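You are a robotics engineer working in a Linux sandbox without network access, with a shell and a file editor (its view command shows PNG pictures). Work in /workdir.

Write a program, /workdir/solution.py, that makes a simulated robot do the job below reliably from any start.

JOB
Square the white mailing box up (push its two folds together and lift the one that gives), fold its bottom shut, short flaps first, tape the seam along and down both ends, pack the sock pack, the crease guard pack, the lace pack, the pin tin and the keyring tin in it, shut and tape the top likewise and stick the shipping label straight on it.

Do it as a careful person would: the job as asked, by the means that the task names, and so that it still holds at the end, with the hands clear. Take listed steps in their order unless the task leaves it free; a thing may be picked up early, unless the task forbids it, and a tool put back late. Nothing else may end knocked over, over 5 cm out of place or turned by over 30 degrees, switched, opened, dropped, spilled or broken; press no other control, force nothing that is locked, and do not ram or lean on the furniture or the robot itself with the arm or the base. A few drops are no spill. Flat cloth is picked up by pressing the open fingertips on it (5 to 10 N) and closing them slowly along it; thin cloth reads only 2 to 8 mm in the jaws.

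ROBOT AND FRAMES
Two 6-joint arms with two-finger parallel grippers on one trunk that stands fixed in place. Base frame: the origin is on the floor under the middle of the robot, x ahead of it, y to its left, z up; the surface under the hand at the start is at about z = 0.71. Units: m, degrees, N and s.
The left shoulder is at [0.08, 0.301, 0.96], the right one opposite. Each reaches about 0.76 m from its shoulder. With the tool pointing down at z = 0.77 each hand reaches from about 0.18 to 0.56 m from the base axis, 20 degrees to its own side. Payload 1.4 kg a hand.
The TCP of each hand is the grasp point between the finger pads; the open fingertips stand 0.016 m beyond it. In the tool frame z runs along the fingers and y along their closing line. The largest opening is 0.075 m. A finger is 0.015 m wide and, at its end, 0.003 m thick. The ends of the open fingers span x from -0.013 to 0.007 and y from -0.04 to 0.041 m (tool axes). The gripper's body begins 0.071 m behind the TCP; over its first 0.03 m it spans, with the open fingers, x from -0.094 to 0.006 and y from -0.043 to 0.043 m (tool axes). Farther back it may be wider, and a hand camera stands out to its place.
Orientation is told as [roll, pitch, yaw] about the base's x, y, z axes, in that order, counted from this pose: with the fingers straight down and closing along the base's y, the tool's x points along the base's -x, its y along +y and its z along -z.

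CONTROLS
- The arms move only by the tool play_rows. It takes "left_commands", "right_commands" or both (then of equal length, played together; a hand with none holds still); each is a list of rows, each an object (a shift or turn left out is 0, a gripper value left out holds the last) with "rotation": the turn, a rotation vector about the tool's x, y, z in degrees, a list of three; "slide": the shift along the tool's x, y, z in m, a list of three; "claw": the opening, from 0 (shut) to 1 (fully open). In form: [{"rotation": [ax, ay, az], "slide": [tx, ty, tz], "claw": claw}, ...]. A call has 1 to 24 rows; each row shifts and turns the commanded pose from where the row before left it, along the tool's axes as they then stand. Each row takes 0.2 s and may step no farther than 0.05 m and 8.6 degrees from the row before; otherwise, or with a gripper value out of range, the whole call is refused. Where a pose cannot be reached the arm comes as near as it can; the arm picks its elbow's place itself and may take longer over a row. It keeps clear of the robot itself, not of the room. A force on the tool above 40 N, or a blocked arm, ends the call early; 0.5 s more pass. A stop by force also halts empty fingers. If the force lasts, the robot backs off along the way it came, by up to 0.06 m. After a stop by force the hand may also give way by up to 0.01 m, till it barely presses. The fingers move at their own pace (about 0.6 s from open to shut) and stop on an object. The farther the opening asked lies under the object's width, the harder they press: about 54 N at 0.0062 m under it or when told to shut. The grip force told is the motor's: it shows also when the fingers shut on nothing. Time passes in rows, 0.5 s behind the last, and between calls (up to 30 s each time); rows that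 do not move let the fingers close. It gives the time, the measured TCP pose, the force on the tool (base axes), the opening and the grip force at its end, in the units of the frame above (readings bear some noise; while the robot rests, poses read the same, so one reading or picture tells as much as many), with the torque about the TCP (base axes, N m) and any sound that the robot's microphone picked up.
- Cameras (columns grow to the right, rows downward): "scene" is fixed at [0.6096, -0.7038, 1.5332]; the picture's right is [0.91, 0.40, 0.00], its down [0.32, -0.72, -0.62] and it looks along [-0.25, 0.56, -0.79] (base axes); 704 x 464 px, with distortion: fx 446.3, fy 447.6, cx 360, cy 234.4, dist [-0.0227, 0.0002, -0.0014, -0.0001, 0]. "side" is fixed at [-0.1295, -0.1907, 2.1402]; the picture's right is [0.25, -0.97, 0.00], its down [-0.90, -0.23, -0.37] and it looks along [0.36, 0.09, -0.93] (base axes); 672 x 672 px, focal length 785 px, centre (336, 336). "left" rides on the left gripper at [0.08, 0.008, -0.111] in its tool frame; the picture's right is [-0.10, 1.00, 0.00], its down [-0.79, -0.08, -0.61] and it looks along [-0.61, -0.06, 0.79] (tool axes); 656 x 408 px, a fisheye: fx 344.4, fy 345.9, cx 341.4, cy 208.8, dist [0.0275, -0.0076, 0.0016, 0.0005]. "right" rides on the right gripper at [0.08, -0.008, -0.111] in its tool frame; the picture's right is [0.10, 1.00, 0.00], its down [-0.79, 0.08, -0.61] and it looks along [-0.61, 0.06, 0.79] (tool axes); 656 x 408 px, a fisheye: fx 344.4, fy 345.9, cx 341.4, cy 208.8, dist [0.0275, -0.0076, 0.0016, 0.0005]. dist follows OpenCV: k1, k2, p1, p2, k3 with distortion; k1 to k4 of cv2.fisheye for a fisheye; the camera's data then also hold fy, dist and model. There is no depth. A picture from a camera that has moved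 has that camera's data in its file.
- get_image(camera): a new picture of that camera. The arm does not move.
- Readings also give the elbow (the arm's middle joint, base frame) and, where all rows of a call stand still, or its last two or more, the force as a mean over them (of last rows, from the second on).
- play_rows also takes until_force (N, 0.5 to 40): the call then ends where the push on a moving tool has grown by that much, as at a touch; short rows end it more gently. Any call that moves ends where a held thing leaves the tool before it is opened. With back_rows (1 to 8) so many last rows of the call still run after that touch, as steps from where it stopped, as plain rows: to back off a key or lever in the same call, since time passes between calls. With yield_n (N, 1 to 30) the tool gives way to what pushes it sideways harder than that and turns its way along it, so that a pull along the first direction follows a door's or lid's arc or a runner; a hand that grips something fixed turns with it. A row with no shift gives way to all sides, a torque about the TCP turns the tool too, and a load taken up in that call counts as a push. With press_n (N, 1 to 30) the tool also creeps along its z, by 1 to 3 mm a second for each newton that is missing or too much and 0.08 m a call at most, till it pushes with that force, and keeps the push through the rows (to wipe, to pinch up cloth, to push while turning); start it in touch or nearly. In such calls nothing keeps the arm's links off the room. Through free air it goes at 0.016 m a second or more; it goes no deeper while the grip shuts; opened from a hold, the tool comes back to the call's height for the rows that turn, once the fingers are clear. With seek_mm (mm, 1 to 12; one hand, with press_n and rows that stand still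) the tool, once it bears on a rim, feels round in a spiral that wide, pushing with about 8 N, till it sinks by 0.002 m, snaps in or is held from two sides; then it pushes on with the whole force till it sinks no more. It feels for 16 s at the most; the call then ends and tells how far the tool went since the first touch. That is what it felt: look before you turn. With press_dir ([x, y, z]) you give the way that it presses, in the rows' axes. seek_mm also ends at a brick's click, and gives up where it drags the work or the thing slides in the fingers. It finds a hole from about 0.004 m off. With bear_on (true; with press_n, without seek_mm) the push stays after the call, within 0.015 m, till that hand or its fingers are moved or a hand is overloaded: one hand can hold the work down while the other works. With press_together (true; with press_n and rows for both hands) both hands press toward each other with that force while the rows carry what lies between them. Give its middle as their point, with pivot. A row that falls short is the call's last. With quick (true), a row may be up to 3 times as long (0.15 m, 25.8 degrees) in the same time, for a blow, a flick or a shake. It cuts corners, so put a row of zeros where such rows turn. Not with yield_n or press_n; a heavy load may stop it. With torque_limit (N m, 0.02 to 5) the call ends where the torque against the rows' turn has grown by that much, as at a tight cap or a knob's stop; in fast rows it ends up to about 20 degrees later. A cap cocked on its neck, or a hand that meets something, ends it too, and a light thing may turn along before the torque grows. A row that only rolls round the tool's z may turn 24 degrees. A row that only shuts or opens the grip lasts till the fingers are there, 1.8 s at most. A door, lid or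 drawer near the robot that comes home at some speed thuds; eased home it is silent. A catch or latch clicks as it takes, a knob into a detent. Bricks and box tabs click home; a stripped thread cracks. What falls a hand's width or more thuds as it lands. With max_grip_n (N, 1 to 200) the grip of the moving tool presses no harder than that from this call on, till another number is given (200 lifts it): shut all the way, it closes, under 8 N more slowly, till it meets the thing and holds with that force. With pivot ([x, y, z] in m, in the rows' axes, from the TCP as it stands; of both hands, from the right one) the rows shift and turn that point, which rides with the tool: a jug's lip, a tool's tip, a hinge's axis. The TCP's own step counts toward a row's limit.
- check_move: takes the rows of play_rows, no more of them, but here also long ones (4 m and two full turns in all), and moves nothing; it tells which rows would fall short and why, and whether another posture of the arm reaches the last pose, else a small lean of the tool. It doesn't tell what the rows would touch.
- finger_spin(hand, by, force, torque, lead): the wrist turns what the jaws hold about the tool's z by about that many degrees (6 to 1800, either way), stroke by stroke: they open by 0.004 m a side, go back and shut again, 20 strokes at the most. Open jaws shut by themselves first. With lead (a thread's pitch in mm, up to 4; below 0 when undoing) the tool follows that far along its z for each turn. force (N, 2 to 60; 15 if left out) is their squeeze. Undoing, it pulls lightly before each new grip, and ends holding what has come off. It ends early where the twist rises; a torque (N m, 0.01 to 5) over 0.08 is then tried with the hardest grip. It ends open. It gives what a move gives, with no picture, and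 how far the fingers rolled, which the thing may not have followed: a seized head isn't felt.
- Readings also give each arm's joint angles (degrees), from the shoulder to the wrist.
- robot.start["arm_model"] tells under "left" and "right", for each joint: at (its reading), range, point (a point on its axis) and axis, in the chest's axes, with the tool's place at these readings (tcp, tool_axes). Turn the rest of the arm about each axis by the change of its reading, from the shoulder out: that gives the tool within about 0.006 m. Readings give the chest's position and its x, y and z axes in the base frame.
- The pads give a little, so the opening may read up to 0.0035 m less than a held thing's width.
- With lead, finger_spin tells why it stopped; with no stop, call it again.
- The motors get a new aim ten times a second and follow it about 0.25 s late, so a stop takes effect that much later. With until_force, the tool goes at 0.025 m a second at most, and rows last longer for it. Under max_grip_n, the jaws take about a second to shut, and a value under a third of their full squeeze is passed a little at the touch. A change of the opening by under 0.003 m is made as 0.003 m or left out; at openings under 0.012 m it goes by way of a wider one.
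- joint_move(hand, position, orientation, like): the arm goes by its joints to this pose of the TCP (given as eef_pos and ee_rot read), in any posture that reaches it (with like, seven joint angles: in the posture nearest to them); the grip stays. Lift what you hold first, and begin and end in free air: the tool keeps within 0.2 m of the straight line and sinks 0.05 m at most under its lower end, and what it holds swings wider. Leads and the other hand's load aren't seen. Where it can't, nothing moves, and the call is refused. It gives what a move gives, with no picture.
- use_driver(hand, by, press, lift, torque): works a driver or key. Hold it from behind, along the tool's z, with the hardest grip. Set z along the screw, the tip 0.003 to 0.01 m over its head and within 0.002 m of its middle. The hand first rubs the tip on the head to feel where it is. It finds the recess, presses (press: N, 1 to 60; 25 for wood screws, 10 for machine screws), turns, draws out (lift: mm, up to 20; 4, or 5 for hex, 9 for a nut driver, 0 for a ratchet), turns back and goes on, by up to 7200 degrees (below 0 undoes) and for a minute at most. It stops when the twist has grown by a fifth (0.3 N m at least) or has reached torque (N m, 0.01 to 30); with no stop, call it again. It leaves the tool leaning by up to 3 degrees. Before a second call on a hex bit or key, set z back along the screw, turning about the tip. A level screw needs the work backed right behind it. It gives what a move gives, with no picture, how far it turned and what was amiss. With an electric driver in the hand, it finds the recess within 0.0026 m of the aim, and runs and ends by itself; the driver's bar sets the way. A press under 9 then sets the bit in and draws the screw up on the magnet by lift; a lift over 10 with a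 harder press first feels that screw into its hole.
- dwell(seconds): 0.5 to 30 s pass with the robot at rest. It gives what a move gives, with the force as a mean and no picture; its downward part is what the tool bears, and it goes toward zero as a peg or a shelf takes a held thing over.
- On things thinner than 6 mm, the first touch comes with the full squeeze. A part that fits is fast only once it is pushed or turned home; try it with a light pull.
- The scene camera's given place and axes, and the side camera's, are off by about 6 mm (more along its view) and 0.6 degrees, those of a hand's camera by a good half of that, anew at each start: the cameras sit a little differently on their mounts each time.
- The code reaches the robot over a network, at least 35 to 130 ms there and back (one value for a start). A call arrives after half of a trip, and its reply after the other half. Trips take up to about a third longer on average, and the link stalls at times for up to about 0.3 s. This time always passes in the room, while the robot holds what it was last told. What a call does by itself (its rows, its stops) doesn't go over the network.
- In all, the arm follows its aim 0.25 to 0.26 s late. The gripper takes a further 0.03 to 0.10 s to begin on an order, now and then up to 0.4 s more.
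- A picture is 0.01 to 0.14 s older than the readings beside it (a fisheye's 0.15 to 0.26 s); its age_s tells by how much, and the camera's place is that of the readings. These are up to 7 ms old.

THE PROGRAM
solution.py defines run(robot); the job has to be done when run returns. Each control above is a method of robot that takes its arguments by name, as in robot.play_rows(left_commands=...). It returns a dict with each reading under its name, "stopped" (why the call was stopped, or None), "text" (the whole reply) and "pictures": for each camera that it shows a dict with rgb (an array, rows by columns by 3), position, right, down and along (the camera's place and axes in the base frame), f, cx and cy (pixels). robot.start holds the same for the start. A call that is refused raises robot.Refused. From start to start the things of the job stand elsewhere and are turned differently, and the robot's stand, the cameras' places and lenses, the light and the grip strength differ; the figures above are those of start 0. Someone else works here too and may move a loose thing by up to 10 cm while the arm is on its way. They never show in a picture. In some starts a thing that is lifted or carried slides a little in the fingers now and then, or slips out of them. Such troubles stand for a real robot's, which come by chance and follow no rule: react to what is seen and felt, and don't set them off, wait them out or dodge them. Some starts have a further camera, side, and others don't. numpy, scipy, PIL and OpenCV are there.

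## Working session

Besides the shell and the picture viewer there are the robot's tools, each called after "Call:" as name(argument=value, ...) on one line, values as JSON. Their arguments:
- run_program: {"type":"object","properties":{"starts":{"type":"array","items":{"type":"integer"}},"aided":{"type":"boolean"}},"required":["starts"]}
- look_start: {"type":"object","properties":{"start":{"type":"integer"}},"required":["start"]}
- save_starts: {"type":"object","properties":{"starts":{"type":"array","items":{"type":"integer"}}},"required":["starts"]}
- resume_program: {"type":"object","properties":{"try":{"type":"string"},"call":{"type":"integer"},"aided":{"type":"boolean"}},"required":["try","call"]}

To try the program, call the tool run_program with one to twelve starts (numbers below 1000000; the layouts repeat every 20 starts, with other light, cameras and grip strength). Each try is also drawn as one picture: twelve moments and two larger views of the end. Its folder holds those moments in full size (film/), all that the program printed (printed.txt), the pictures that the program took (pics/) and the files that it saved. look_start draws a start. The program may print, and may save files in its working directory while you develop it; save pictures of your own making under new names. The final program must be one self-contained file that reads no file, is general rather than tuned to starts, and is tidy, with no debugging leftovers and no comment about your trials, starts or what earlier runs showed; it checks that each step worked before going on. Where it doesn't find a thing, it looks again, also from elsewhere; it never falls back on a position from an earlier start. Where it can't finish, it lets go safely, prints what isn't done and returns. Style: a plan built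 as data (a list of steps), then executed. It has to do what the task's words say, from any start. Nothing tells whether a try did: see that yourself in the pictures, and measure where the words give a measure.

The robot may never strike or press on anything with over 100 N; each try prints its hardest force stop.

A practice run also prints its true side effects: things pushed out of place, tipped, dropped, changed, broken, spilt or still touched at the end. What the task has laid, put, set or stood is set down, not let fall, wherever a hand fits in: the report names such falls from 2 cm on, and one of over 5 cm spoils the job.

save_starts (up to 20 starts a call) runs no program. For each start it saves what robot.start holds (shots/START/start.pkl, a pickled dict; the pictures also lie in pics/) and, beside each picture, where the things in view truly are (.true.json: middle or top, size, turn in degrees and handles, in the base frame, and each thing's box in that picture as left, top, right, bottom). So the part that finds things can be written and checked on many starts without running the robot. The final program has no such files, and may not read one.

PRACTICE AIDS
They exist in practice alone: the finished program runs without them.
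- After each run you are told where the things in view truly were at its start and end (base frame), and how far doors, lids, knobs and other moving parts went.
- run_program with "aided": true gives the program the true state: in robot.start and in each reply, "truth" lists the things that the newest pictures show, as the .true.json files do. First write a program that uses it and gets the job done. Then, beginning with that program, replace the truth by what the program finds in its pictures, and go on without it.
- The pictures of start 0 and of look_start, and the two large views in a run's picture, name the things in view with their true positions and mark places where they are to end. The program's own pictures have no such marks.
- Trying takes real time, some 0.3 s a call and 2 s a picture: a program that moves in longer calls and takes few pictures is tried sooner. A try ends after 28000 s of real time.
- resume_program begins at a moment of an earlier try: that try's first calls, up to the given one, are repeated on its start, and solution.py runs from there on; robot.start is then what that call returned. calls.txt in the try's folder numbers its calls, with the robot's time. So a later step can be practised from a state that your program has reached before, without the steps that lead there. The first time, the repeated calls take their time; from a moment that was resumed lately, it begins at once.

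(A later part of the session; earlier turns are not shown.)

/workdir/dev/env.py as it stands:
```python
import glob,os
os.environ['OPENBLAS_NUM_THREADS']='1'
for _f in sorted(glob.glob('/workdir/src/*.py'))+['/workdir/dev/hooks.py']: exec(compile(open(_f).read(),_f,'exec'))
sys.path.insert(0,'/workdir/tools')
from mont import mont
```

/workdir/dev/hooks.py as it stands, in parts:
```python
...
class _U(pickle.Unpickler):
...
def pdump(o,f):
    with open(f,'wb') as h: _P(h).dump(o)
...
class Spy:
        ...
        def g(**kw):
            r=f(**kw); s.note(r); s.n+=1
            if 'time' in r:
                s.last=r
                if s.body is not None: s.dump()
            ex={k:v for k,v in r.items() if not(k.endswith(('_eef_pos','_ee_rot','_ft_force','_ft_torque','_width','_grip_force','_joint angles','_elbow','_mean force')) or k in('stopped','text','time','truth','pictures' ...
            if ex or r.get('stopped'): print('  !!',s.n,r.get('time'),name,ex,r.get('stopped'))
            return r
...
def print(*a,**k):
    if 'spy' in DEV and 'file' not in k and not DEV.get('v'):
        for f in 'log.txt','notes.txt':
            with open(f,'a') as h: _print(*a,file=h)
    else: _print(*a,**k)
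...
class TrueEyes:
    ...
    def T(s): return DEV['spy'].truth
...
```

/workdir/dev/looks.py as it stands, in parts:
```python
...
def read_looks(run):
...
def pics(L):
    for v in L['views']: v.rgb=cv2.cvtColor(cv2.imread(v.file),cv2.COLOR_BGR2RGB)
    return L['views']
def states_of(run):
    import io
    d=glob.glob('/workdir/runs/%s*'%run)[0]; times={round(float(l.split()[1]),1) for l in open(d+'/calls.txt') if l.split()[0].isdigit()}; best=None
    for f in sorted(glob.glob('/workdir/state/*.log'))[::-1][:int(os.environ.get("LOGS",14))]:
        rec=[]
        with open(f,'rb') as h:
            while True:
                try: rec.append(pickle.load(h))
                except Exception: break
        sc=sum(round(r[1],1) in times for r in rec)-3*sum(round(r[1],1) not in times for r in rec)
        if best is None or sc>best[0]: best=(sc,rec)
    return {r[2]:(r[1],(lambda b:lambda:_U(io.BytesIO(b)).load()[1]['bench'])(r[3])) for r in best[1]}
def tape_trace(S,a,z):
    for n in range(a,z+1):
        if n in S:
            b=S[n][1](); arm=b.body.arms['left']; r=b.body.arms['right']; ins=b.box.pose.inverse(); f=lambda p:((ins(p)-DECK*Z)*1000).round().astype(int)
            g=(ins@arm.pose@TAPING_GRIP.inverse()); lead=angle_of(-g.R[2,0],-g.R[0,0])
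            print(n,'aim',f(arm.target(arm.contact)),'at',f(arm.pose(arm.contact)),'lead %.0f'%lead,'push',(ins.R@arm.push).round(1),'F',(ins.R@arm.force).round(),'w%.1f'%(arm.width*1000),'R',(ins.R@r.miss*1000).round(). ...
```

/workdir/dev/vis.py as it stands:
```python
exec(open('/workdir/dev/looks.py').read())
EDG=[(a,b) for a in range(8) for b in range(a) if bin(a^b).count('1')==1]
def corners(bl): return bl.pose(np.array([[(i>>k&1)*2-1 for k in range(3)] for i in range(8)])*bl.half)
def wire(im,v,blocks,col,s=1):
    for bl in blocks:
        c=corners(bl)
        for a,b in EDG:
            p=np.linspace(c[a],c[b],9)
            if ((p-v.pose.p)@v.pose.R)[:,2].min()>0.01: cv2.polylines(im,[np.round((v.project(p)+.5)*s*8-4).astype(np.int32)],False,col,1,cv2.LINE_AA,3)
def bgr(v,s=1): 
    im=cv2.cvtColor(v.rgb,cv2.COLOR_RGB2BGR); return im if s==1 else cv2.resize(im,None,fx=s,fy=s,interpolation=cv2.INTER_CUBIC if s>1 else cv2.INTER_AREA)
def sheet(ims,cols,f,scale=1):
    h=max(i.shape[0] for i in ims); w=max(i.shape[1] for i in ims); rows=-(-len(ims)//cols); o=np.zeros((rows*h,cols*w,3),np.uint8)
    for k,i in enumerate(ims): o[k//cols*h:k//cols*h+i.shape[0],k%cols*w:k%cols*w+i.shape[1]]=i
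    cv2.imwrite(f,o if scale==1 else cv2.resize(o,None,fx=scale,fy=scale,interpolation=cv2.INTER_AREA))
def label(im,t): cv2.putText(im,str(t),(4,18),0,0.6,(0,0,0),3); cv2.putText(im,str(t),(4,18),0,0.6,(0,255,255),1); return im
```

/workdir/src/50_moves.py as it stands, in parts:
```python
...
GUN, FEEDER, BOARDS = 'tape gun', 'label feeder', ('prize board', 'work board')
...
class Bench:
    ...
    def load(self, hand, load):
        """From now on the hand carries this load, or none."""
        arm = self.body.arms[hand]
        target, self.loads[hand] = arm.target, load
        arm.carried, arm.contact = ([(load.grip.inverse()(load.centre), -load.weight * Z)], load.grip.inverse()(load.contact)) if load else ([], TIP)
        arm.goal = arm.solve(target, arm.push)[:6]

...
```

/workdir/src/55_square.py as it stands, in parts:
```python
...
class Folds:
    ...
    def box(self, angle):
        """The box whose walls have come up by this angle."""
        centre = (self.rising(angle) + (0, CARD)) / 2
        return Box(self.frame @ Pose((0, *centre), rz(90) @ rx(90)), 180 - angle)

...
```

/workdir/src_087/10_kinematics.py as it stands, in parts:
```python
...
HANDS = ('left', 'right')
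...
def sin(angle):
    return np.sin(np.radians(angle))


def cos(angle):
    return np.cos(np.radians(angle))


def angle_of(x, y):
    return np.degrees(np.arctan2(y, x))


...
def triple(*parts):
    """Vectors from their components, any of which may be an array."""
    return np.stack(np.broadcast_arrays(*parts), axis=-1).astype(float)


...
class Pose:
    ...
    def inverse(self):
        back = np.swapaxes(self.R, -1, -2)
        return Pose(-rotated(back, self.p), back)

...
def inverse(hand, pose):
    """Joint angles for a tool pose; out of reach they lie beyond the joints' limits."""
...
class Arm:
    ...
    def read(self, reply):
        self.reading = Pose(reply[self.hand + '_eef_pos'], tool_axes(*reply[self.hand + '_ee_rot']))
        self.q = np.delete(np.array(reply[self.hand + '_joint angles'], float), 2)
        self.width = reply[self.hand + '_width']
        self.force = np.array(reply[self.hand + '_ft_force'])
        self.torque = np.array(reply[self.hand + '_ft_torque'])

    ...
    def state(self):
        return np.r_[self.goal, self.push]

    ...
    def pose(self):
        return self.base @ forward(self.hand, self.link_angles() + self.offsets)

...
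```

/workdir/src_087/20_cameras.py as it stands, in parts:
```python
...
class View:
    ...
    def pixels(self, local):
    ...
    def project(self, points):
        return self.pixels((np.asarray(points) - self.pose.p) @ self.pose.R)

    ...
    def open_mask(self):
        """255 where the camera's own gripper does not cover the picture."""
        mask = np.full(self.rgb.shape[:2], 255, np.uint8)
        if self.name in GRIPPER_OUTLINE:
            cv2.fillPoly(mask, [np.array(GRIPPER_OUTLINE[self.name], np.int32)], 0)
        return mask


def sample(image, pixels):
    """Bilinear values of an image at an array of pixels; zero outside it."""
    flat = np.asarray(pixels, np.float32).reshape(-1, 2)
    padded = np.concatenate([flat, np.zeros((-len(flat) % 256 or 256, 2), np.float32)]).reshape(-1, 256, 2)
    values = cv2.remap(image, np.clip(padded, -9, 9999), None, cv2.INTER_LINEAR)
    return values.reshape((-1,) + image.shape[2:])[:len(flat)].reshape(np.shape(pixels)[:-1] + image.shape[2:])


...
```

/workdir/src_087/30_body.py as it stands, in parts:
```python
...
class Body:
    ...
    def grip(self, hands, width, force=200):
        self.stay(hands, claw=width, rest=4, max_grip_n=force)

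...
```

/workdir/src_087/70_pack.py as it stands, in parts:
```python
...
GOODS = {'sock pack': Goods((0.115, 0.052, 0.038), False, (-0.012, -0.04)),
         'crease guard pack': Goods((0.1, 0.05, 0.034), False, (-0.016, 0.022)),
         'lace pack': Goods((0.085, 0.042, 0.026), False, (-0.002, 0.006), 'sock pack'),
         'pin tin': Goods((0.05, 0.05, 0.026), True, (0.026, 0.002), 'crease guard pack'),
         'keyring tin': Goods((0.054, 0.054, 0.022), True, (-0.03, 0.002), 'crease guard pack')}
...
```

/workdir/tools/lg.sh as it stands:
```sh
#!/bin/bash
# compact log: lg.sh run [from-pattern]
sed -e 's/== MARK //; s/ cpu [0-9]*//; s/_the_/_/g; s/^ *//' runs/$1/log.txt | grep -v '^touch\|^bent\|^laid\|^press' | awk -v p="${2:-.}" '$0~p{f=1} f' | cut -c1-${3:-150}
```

View /tmp/a.png

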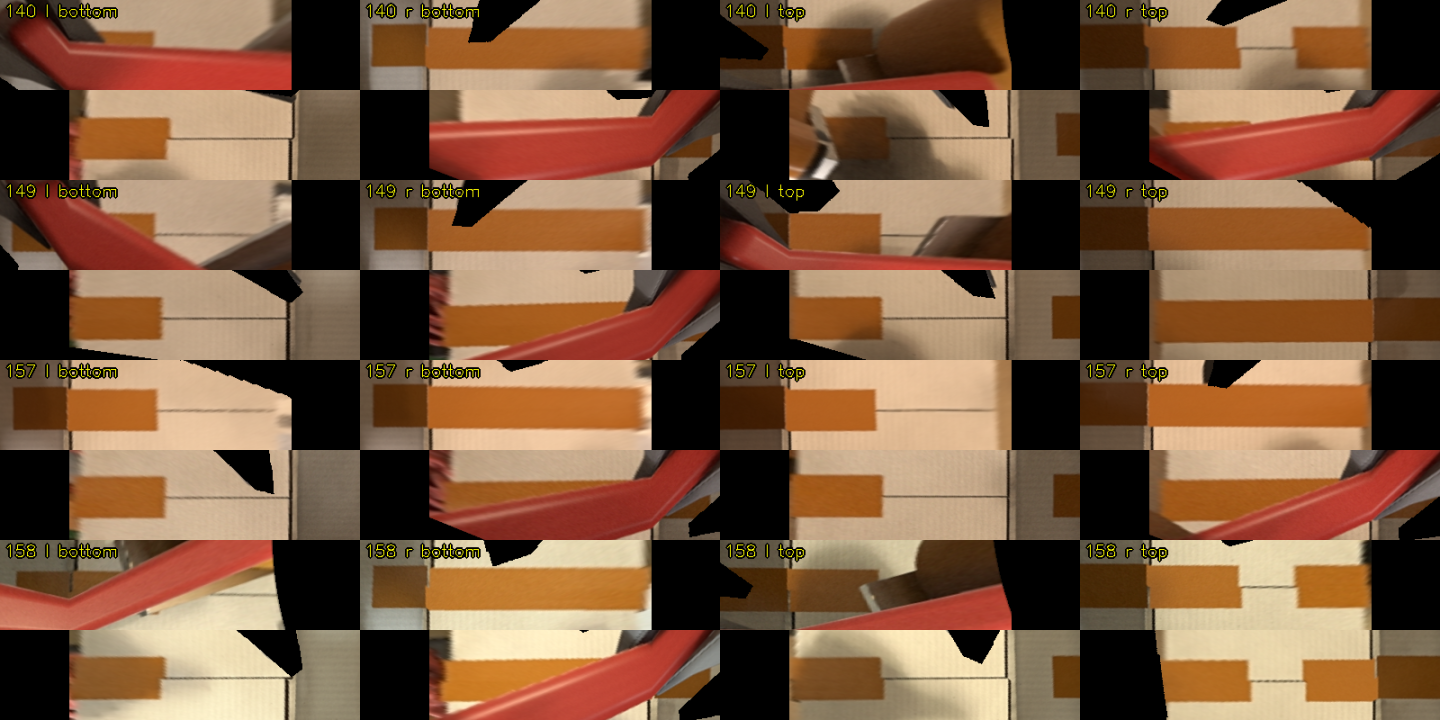

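```bash
cd /workdir; for s in 140 158 149 157; do echo == $s; awk '/MARK tape_the_right_half_of_the_top/{f=1} f&&/ leg /{print; n++} n>=8{exit}' runs/087_start$s/notes.txt | cut -c1-110; done; echo; awk '/MARK tape_the_right_half_of_the_bottom/{f=1} f&&/ leg /{print; n++} n>=6{exit}' runs/087_start140/notes.txt | cut -c1-110
```

```text
== 140
833 leg -55 22 43 0 0 [-58  -2  28] [-3  3  0] None
834 leg -55 12 43 0 0 [-56   1  15] [-3  3  0] None
835 leg -55 12 44 0 -5 [-54   1  12] [-3  3  0] rip
836 leg -27 12 44 0 -5 [-28   3  11] [-3  3  0] None
837 leg 1 12 44 0 -5 [ 1  0 12] [-3  3  0] None
838 leg 28 12 44 0 -5 [28  0 11] [-3  3  0] None
839 leg 56 12 44 0 -5 [53  1 11] [-3  3  0] snap, rip
840 leg 84 12 44 0 -5 [78 -1 11] [-3  3  0] rip
== 158
918 leg -55 22 43 0 0 [-61  -2  33] [-2 -2  0] None
919 leg -55 12 43 0 0 [-57   3  17] [-2 -2  0] None
920 leg -55 12 44 0 -5 [-56   3  14] [-2 -2  0] None
921 leg -27 12 44 0 -5 [-29   0  13] [-2 -2  0] rip
922 leg 1 12 44 0 -5 [-2 -1 13] [-2 -2  0] None
923 leg 28 12 44 0 -5 [29 -1 13] [-2 -2  0] None
924 leg 56 12 44 0 -5 [55  0 13] [-2 -2  0] snap, rip
925 leg 84 12 44 0 -5 [79  2 13] [-2 -2  0] rip
== 149
829 leg -55 22 43 0 0 [-54   0  23] [-1  2 -1] None
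830 leg -55 12 43 0 0 [-54   0  13] [-1  2 -1] None
831 leg -55 12 44 0 -5 [-56  -2  15] [-1  2 -1] rip
832 leg -27 12 44 0 -5 [-28   3  14] [-1  2 -1] rip
833 leg 1 12 44 0 -5 [-1  2 14] [-1  2 -1] rip
834 leg 28 12 44 0 -5 [26  1 13] [-1  2 -1] rip
835 leg 56 12 44 0 -5 [51  2 14] [-1  2 -1] rip
836 leg 84 12 44 0 -5 [76  1 14] [-1  1 -1] rip
== 157
878 leg -55 22 43 0 0 [-54  -3  22] [1 1 1] None
879 leg -55 12 43 0 0 [-53   0  10] [1 1 1] None
880 leg -55 12 44 0 -5 [-56   0  13] [1 1 1] rip
881 leg -27 12 44 0 -5 [-33   7  12] [1 1 1] rip
882 leg 1 12 44 0 -5 [-6  5 12] [1 1 1] rip
883 leg 28 12 44 0 -5 [21  1 12] [1 1 1] rip
884 leg 56 12 44 0 -5 [47  2 12] [1 1 1] rip
885 leg 84 12 44 0 -5 [74 -2 12] [1 1 1] rip

313 leg -55 22 43 0 0 [-53  -1  23] [ 0  3 -1] None
314 leg -55 12 43 0 0 [-52   2  10] [ 0  3 -1] None
315 leg -55 12 44 0 -5 [-51   1  11] [ 0  3 -1] rip
316 leg -27 12 44 0 -5 [-29   4  11] [ 0  3 -1] rip
317 leg 1 12 44 0 -5 [-2  4 11] [ 0  3 -1] rip
318 leg 28 12 44 0 -5 [26  1 11] [ 0  3 -1] rip
```

```bash
cd /workdir; cat > /tmp/c.py <<'E'
exec(open('/workdir/dev/looks.py').read())
for run,a in (('087_start140',833),('087_start158',918),('087_start149',829),('087_start157',878)):
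    S=states_of(run); print(run)
    for n in range(a+1,a+8):
        b=S[n][1](); r=b.body.arms['right']; ins=b.box.pose.inverse(); g=ins@r.pose@b.loads['right'].grip.inverse()
        print(n,'F',(ins.R@r.force).round(1),'axis',g.R[:,2].round(3),'lead %.1f'%angle_of(-g.R[2,0],g.R[0,0]),'dq',(r.goal-r.q).round(1))
E
LOGS=10 python3 /tmp/c.py
```

```text
(no output)
```

```bash
cd /workdir; free -m | head -2; df -h /workdir | tail -1; du -sh state runs; ls -lt state | head -12 | awk '{print $5,$9}'; cat > /tmp/c.py <<'E'
exec(open('/workdir/dev/looks.py').read())
for run,a in [(sys.argv[1],int(sys.argv[2]))]:
    S=states_of(run); print(run)
    for n in range(a+1,a+8):
        b=S[n][1](); r=b.body.arms['right']; ins=b.box.pose.inverse(); g=ins@r.pose@b.loads['right'].grip.inverse()
        print(n,'F',(ins.R@r.force).round(1),'axis',g.R[:,2].round(3),'lead %.1f'%angle_of(-g.R[2,0],g.R[0,0]),'dq',(r.goal-r.q).round(1))
E
python3 - <<'E'
s=open('/workdir/dev/looks.py').read()
i=s.index("    for f in sorted(glob.glob('/workdir/state/*.log'))"); j=s.index("def tape_trace")
s=s[:i]+'''    def records(f,keep):
        rec=[]
        with open(f,'rb') as h:
            while True:
                try: r=pickle.load(h); rec.append(r if keep else r[:3])
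                except Exception: break
        return rec
    for f in sorted(glob.glob('/workdir/state/*.log'))[::-1][:int(os.environ.get("LOGS",14))]:
        rec=records(f,0); sc=sum(round(r[1],1) in times for r in rec)-3*sum(round(r[1],1) not in times for r in rec)
        if best is None or sc>best[0]: best=(sc,f)
    return {r[2]:(r[1],(lambda b:lambda:_U(io.BytesIO(b)).load()[1]['bench'])(r[3])) for r in records(best[1],1)}
'''+s[j:]
open('/workdir/dev/looks.py','w').write(s)
E
for a in "087_start140 833" "087_start158 918" "087_start149 829"; do LOGS=9 python3 /tmp/c.py $a; done
```

```text
               total        used        free      shared  buff/cache   available
Mem:            3984         246        3832          13          60        3738
/dev/vda        252G   23G   59G  28% /
18G	state
3.2G	runs
 
1404988104 1798791946_13757.log
1367748007 1798791924_13741.log
1304623664 1798791947_13766.log
1291666624 1798791924_13733.log
1325444907 1798791948_13773.log
482095630 1798791923_13717.log
532177054 1798791945_13749.log
176224457 1798791924_13737.log
200574483 1798791354_13638.log
194103347 1798791354_13634.log
1476194974 1798780488_11523.log
087_start140
834 F [ 0.3  0.5 -1.7] axis [ 0.003 -1.     0.01 ] lead 43.4 dq [-0.1  0.3  2.8 -2.3 -0.  -0.1]
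835 F [ 0.9  1.  -2.1] axis [ 0.003 -1.     0.008] lead 43.7 dq [-1.3 -0.2  1.9 -1.4 -1.3 -0.2]
836 F [ 1.2 -0.9  0.5] axis [ 0.001 -1.     0.001] lead 43.6 dq [-6.7 -2.5  1.8  0.9 -6.1 -2.9]
837 F [ 2.  -2.3  0.6] axis [ 0.012 -1.    -0.001] lead 43.7 dq [-7.4 -1.4  0.8  1.2 -6.1 -3.2]
838 F [ 2.5 -1.8  1. ] axis [ 0.011 -1.    -0.001] lead 43.7 dq [-7.5 -0.9  0.5  1.4 -6.2 -3.4]
839 F [ 1.2 -2.8  0.7] axis [ 0.01  -1.     0.002] lead 43.4 dq [-8.1  0.3 -0.2  1.7 -6.8 -3.9]
840 F [ 1.9  0.9 -1.7] axis [ 0.009 -1.     0.001] lead 43.9 dq [-8.   1.7 -1.6  2.5 -6.3 -4.9]
087_start158
919 F [ 1.7  1.  -2. ] axis [ 0.01  -1.     0.017] lead 43.8 dq [ 0.   0.3  3.2 -2.3  0.7  0.1]
920 F [-0.3  0.3 -1.7] axis [ 0.017 -1.     0.011] lead 43.7 dq [-1.3 -0.2  2.3 -1.7 -0.6  0.3]
921 F [1.9 1.2 0.6] axis [ 0.022 -1.     0.003] lead 43.5 dq [-6.2 -2.5  2.2  0.5 -4.6 -2. ]
922 F [ 2.6 -2.4  1.6] axis [ 0.022 -1.     0.003] lead 43.7 dq [-6.6 -2.5  1.7  1.4 -4.9 -2.5]
923 F [ 1.5 -3.8  2.3] axis [ 0.023 -1.     0.009] lead 43.7 dq [-7.3 -1.6  0.9  2.  -5.4 -2.9]
924 F [ 3.  -3.3  1.2] axis [ 0.016 -1.     0.009] lead 43.6 dq [-7.1 -0.4  0.1  2.1 -5.6 -3.2]
925 F [ 0.9 -1.3 -0.7] axis [ 0.019 -1.     0.011] lead 43.8 dq [-7.1  0.9 -0.9  2.5 -5.1 -3.8]
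087_start149
830 F [ 0.5 -0.3 -2.6] axis [-0.001 -1.    -0.008] lead 43.0 dq [ 0.4 -0.3  2.9 -3.1  0.4 -0. ]
831 F [-0.  -0.  -1.4] axis [ 0.003 -1.    -0.004] lead 43.5 dq [-1.  -1.   2.5 -1.8 -0.9 -0.2]
832 F [ 1.6 -2.4  1.2] axis [ 0.002 -1.     0.001] lead 44.2 dq [-6.4 -3.4  2.   1.8 -5.5 -3.1]
833 F [ 1.9 -1.8  1.9] axis [ 0.011 -1.    -0.001] lead 44.0 dq [-7.6 -1.8  1.1  1.3 -6.2 -3.4]
834 F [ 2.3 -2.5  0.4] axis [ 0.016 -1.    -0.001] lead 43.9 dq [-8.  -0.8  0.7  1.2 -6.2 -3.7]
835 F [ 1.2 -0.4  2. ] axis [ 0.013 -1.    -0.004] lead 44.1 dq [-8.4  0.1 -0.1  1.8 -6.5 -4.6]
836 F [ 3.3  2.1 -1.6] axis [ 0.016 -1.    -0.003] lead 44.4 dq [-8.2  1.5 -1.2  2.3 -5.9 -5.3]
```

```bash
cd /workdir; for s in 140 158 149 157; do tools/lg.sh 087_start$s | grep -A3 "half_of_top" | grep found; done;  for s in 140 158 149 157; do echo == $s; awk '/MARK tape_the_left_half_of_the_top/{f=1} f&&/ leg /{printf "%s%s ", $0~/rip/?"R":"-", $0~/snap/?"S":""; n++} /MARK take_the_tape_gun_in_the_right/&&f{exit}' runs/087_start$s/notes.txt; echo; awk '/MARK tape_the_right_half_of_the_top/{f=1} f&&/ leg /{printf "%s%s ", $0~/rip/?"R":"-", $0~/snap/?"S":""; n++} /MARK put/&&f{exit}' runs/087_start$s/notes.txt; echo;  awk '/MARK tape_the_right_half_of_the_bottom/{f=1} f&&/ leg /{printf "%s%s ", $0~/rip/?"R":"-", $0~/snap/?"S":""; n++} /MARK put/&&f{exit}' runs/087_start$s/notes.txt; echo; done; rm -f $(ls state/*.log | sort | head -n -8); du -sh state
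```

```text
found box 0.357 0.001 0.762 yaw 90.0 cor 91 top [0. 0. 1.] 91,90,90,90 90,90,90,90 off 2 mm 0.8 deg
found box 0.380 -0.002 0.762 yaw 88.6 cor 91 top [0. 0. 1.] 90,90,90,90 90,90,90,90 off 1 mm 0.2 deg
found box 0.353 0.003 0.762 yaw 90.0 cor 90 top [ 0. -0.  1.] 90,90,90,90 90,90,90,90 off 2 mm 0.6 deg
found box 0.353 0.003 0.762 yaw 90.1 cor 90 top [ 0. -0.  1.] 90,90,90,90 90,90,90,90 off 0 mm 0.1 deg
== 140
- - R R R R R - - - - - R R R - -S - - 
- - R - - - RS R R - - - - R - R R - -S - - 
- - R R R R R R R - - - - - R R R - - -S - - 
== 158
- - R R R R R - - - - - R R R - -S - - 
- - - R - - RS R R - - - - - R R - R - -S - - 
- - R - R - R R R - - - - - R R R - -S - - 
== 149
- - R R R R R - - - - - R R R - - -S - - 
- - R R R R R R R - - - - - R R R - - -S - - 
- - R R R R R R R - - - - - R R R - - -S - - 
== 157
- - R R R R R - - - - - R - RS - - -S - - 
- - R R R R R R R - - - - - R R R - RS - - 
- - R R R R R R R - - - - - R R R - -S - - 
7.4G	state
```

```bash
cd /workdir; cat > /tmp/c.py <<'E'
exec(open('/workdir/dev/vis.py').read())
runs=sorted(os.path.basename(d) for d in glob.glob('/workdir/runs/08[57]*') if os.path.exists(d+'/looks.log'))
g=np.array([(x,y,0) for x in np.linspace(-1,1,9) for y in np.linspace(-1,1,9)])
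import collections
A=collections.defaultdict(list)
for r in runs:
    try: L=read_looks(r)[0]
    except Exception as e: print(r,e); continue
    V=pics(L)[:20]; T=L['true']; P={}
    for n in GOODS: P[n[:5]]=T[n].pose(g*T[n].size*.33+T[n].size[2]/2*Z)
    G=T[GUN].pose; a=np.arange(0,360,10)
    P['roll']=G(triple(.045*cos(a),.045*sin(a),.024)); P['core']=G(triple(.026*cos(a),.026*sin(a),.024)); P['handle']=G(g*(.05,.004,0)+(-.125,-.028,.016))
    P['feed']=T[FEEDER].pose(g*(.008,.04,0)+(.072,0,-.001)); P['label']=T[FEEDER].pose(g*(.05,.033,0))
    P['box']=T['box'].pose(g[:,[0,2,1]]*(.17,0,.11)+(0,.003,0)); P['prize']=T[BOARDS[0]].pose(g*(.11,.13,0)+.003*Z);P['work']=T[BOARDS[1]].pose(g*(.13,.15,0)+.003*Z)
    P['table']=T['box'].pose(g[:,[0,2,1]]*(.1,0,.008)+(0,-.006,-.15))
    for h in HANDS:
        C={}
        for n,p in P.items():
            c=[sample(v.rgb,v.project(p))[(sample(v.open_mask(),v.project(p))>250)&(((p-v.pose.p)@v.pose.R)[:,2]>.05)] for v in V if v.name==h]
            c=[np.median(x,axis=0) for x in c if len(x)>20]
            if c: C[n]=np.array(c)
        w=np.median(C['box'],axis=0); A['white'].append(w[None])
        for n,c in C.items(): A[n].append(c/w*200)
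pdump(dict(A),'/tmp/cols.pkl')
w=np.vstack(A['white']); print('white',np.percentile(w,[0,50,100],axis=0).round().tolist(), np.percentile(w/w[:,1:2],[0,50,100],axis=0).round(2).tolist())
for n,c in A.items():
    c=np.vstack(c).astype(np.float32); hsv=cv2.cvtColor(c[None]/255,cv2.COLOR_RGB2HSV)[0]; hsv[:,0]=(hsv[:,0]+60)%360-60
    print('%-7s'%n,len(c),*['%s %s'%(k,np.percentile(hsv[:,i]*m,[5,25,50,75,95]).round().astype(int).tolist()) for i,(k,m) in enumerate(zip('HSV',(1,100,255)))])
E
python3 /tmp/c.py
```

```text
white [[144.0, 121.0, 96.0], [194.0, 173.0, 142.0], [254.0, 251.0, 205.0]] [[1.01, 1.0, 0.78], [1.13, 1.0, 0.81], [1.21, 1.0, 0.85]]
white   40 H [30, 33, 35, 38, 42] S [22, 25, 29, 31, 33] V [168, 180, 194, 218, 229]
sock    199 H [221, 223, 224, 225, 228] S [35, 42, 49, 56, 63] V [119, 147, 160, 175, 199]
creas   189 H [119, 130, 135, 140, 145] S [17, 31, 37, 42, 47] V [101, 118, 128, 138, 161]
lace    170 H [1, 2, 4, 5, 7] S [34, 47, 53, 59, 66] V [147, 166, 178, 191, 209]
pin t   220 H [43, 45, 46, 47, 48] S [64, 71, 73, 76, 78] V [142, 181, 197, 205, 216]
keyri   198 H [219, 223, 225, 228, 236] S [5, 7, 9, 10, 14] V [143, 178, 192, 202, 216]
roll    176 H [24, 29, 31, 31, 32] S [59, 64, 67, 70, 72] V [131, 157, 169, 177, 197]
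core    182 H [3, 4, 4, 6, 10] S [63, 66, 68, 69, 73] V [131, 160, 171, 179, 198]
handle  187 H [0, 2, 3, 4, 6] S [49, 59, 64, 67, 70] V [129, 151, 164, 175, 190]
feed    168 H [29, 218, 222, 225, 236] S [3, 9, 11, 14, 16] V [64, 79, 84, 89, 101]
label   161 H [205, 211, 217, 224, 237] S [3, 6, 9, 11, 15] V [192, 230, 247, 265, 293]
box     318 H [-5, 35, 139, 225, 268] S [0, 1, 1, 2, 3] V [178, 193, 200, 208, 221]
prize   246 H [20, 29, 32, 37, 60] S [17, 24, 27, 30, 38] V [80, 95, 106, 114, 126]
work    229 H [13, 18, 22, 26, 32] S [29, 36, 48, 57, 64] V [117, 135, 147, 155, 176]
table   195 H [-30, 10, 25, 36, 269] S [2, 4, 8, 13, 21] V [29, 36, 40, 46, 77]
```

```bash
cd /workdir; sed -n 1,125p src/10_kinematics.py
```

```text
from contextlib import suppress
from copy import copy
from functools import partial
from typing import Callable, NamedTuple

import cv2
import numpy as np
import scipy.sparse as sparse
from scipy.optimize import least_squares
from scipy.sparse.csgraph import connected_components
from scipy.spatial.transform import Rotation

cv2.setNumThreads(1)

# ---------------------------------------------------------------- geometry (m, degrees)

TABLE = 0.71
X, Y, Z = np.eye(3)
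HANDS = ('left', 'right')
SIDE = {'left': 1.0, 'right': -1.0}
OTHER = {'left': 'right', 'right': 'left'}


class Failed(Exception):
    """A step did not reach its aim."""


def vec(*values):
    return np.array(values, float)


def unit(v):
    return v / np.linalg.norm(v, axis=-1, keepdims=True)


def sin(angle):
    return np.sin(np.radians(angle))


def cos(angle):
    return np.cos(np.radians(angle))


def angle_of(x, y):
    return np.degrees(np.arctan2(y, x))


def heading(v):
    return angle_of(v[..., 0], v[..., 1])


def wrap(angle, period=360.0):
    return (angle + period / 2) % period - period / 2


def triple(*parts):
    """Vectors from their components, any of which may be an array."""
    return np.stack(np.broadcast_arrays(*parts), axis=-1).astype(float)


def times(amount, direction):
    return np.asarray(amount, float)[..., None] * direction


def dot(a, b):
    return np.sum(a * b, axis=-1)


def cross(a, b):
    return a[..., [1, 2, 0]] * b[..., [2, 0, 1]] - a[..., [2, 0, 1]] * b[..., [1, 2, 0]]


def rotated(R, v):
    return (R @ np.asarray(v, float)[..., None])[..., 0]


def about_axis(k, angle):
    i, j = (k + 1) % 3, (k + 2) % 3
    R = np.zeros(np.shape(angle) + (3, 3))
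    R[..., k, k] = 1
    R[..., i, i] = R[..., j, j] = cos(angle)
    R[..., j, i] = sin(angle)
    R[..., i, j] = -R[..., j, i]
    return R


rx, ry, rz = (partial(about_axis, k) for k in range(3))


def turn(rotation_vector):
    return Rotation.from_rotvec(rotation_vector, degrees=True).as_matrix()


def turn_vector(R):
    return Rotation.from_matrix(R).as_rotvec(degrees=True)


class Pose:
    """A place p and axes R, or arrays of them; `a @ b` chains poses and `a(points)` carries points."""

    def __init__(self, p=(0, 0, 0), R=np.eye(3)):
        self.p, self.R = np.array(p, float), R

    def __matmul__(self, other):
        return Pose(self(other.p), self.R @ other.R)

    def __call__(self, points):
        return rotated(self.R, points) + self.p

    def __getitem__(self, index):
        shape = np.broadcast_shapes(self.p.shape[:-1], self.R.shape[:-2])
        return Pose(np.broadcast_to(self.p, shape + (3,))[index], np.broadcast_to(self.R, shape + (3, 3))[index])

    def axis(self, k):
        return self.R[..., k]

    def inverse(self):
        back = np.swapaxes(self.R, -1, -2)
        return Pose(-rotated(back, self.p), back)

    def shifted(self, by):
        return Pose(self.p + by, self.R)

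    def turned(self, R, about):
        return Pose(about + rotated(R, self.p - about), R @ self.R)
```

```bash
cd /workdir; cat > /tmp/c.py <<'E'
exec(open('/workdir/dev/vis.py').read())
Ls=read_looks('087_start140'); ims=[]
FING=np.array([(-.013,0,.016),(.007,0,.016),(.007,.003,.016),(-.013,.003,.016),(.008,0,-.06),(-.094,0,-.071),(-.094,.02,-.071),(.008,.034,-.06),(.008,.02,-.075),(.008,0,-.075)])
PALM=np.array([(x,y,z) for x in(-.09,.008) for y in(-.045,.045) for z in(-.069,-.1)])
for i,k in ((11,0),(12,1),(13,0),(70,1),(31,0),(9,0)):
    L=Ls[i]; v=pics(L)[k]; a=L['arms'][v.name]; im=(255*(bgr(v)/255.)**.6).astype(np.uint8); w=v.state[v.name][1]
    for P in ((FING+(0,w/2,0)),(FING+(0,w/2,0))*(1,-1,1),PALM):
        P=np.linspace(P[:,None],P[None],5).reshape(-1,3)
        cv2.polylines(im,[cv2.convexHull(v.pixels(a.mount.inverse()(P)).astype(np.int32))],True,(0,255,0))
    ims.append(label(im,'%d w %.3f'%(i,w)))
sheet(ims,3,'/tmp/a.png',0.75)
E
python3 /tmp/c.py
```

```text
(no output)
```

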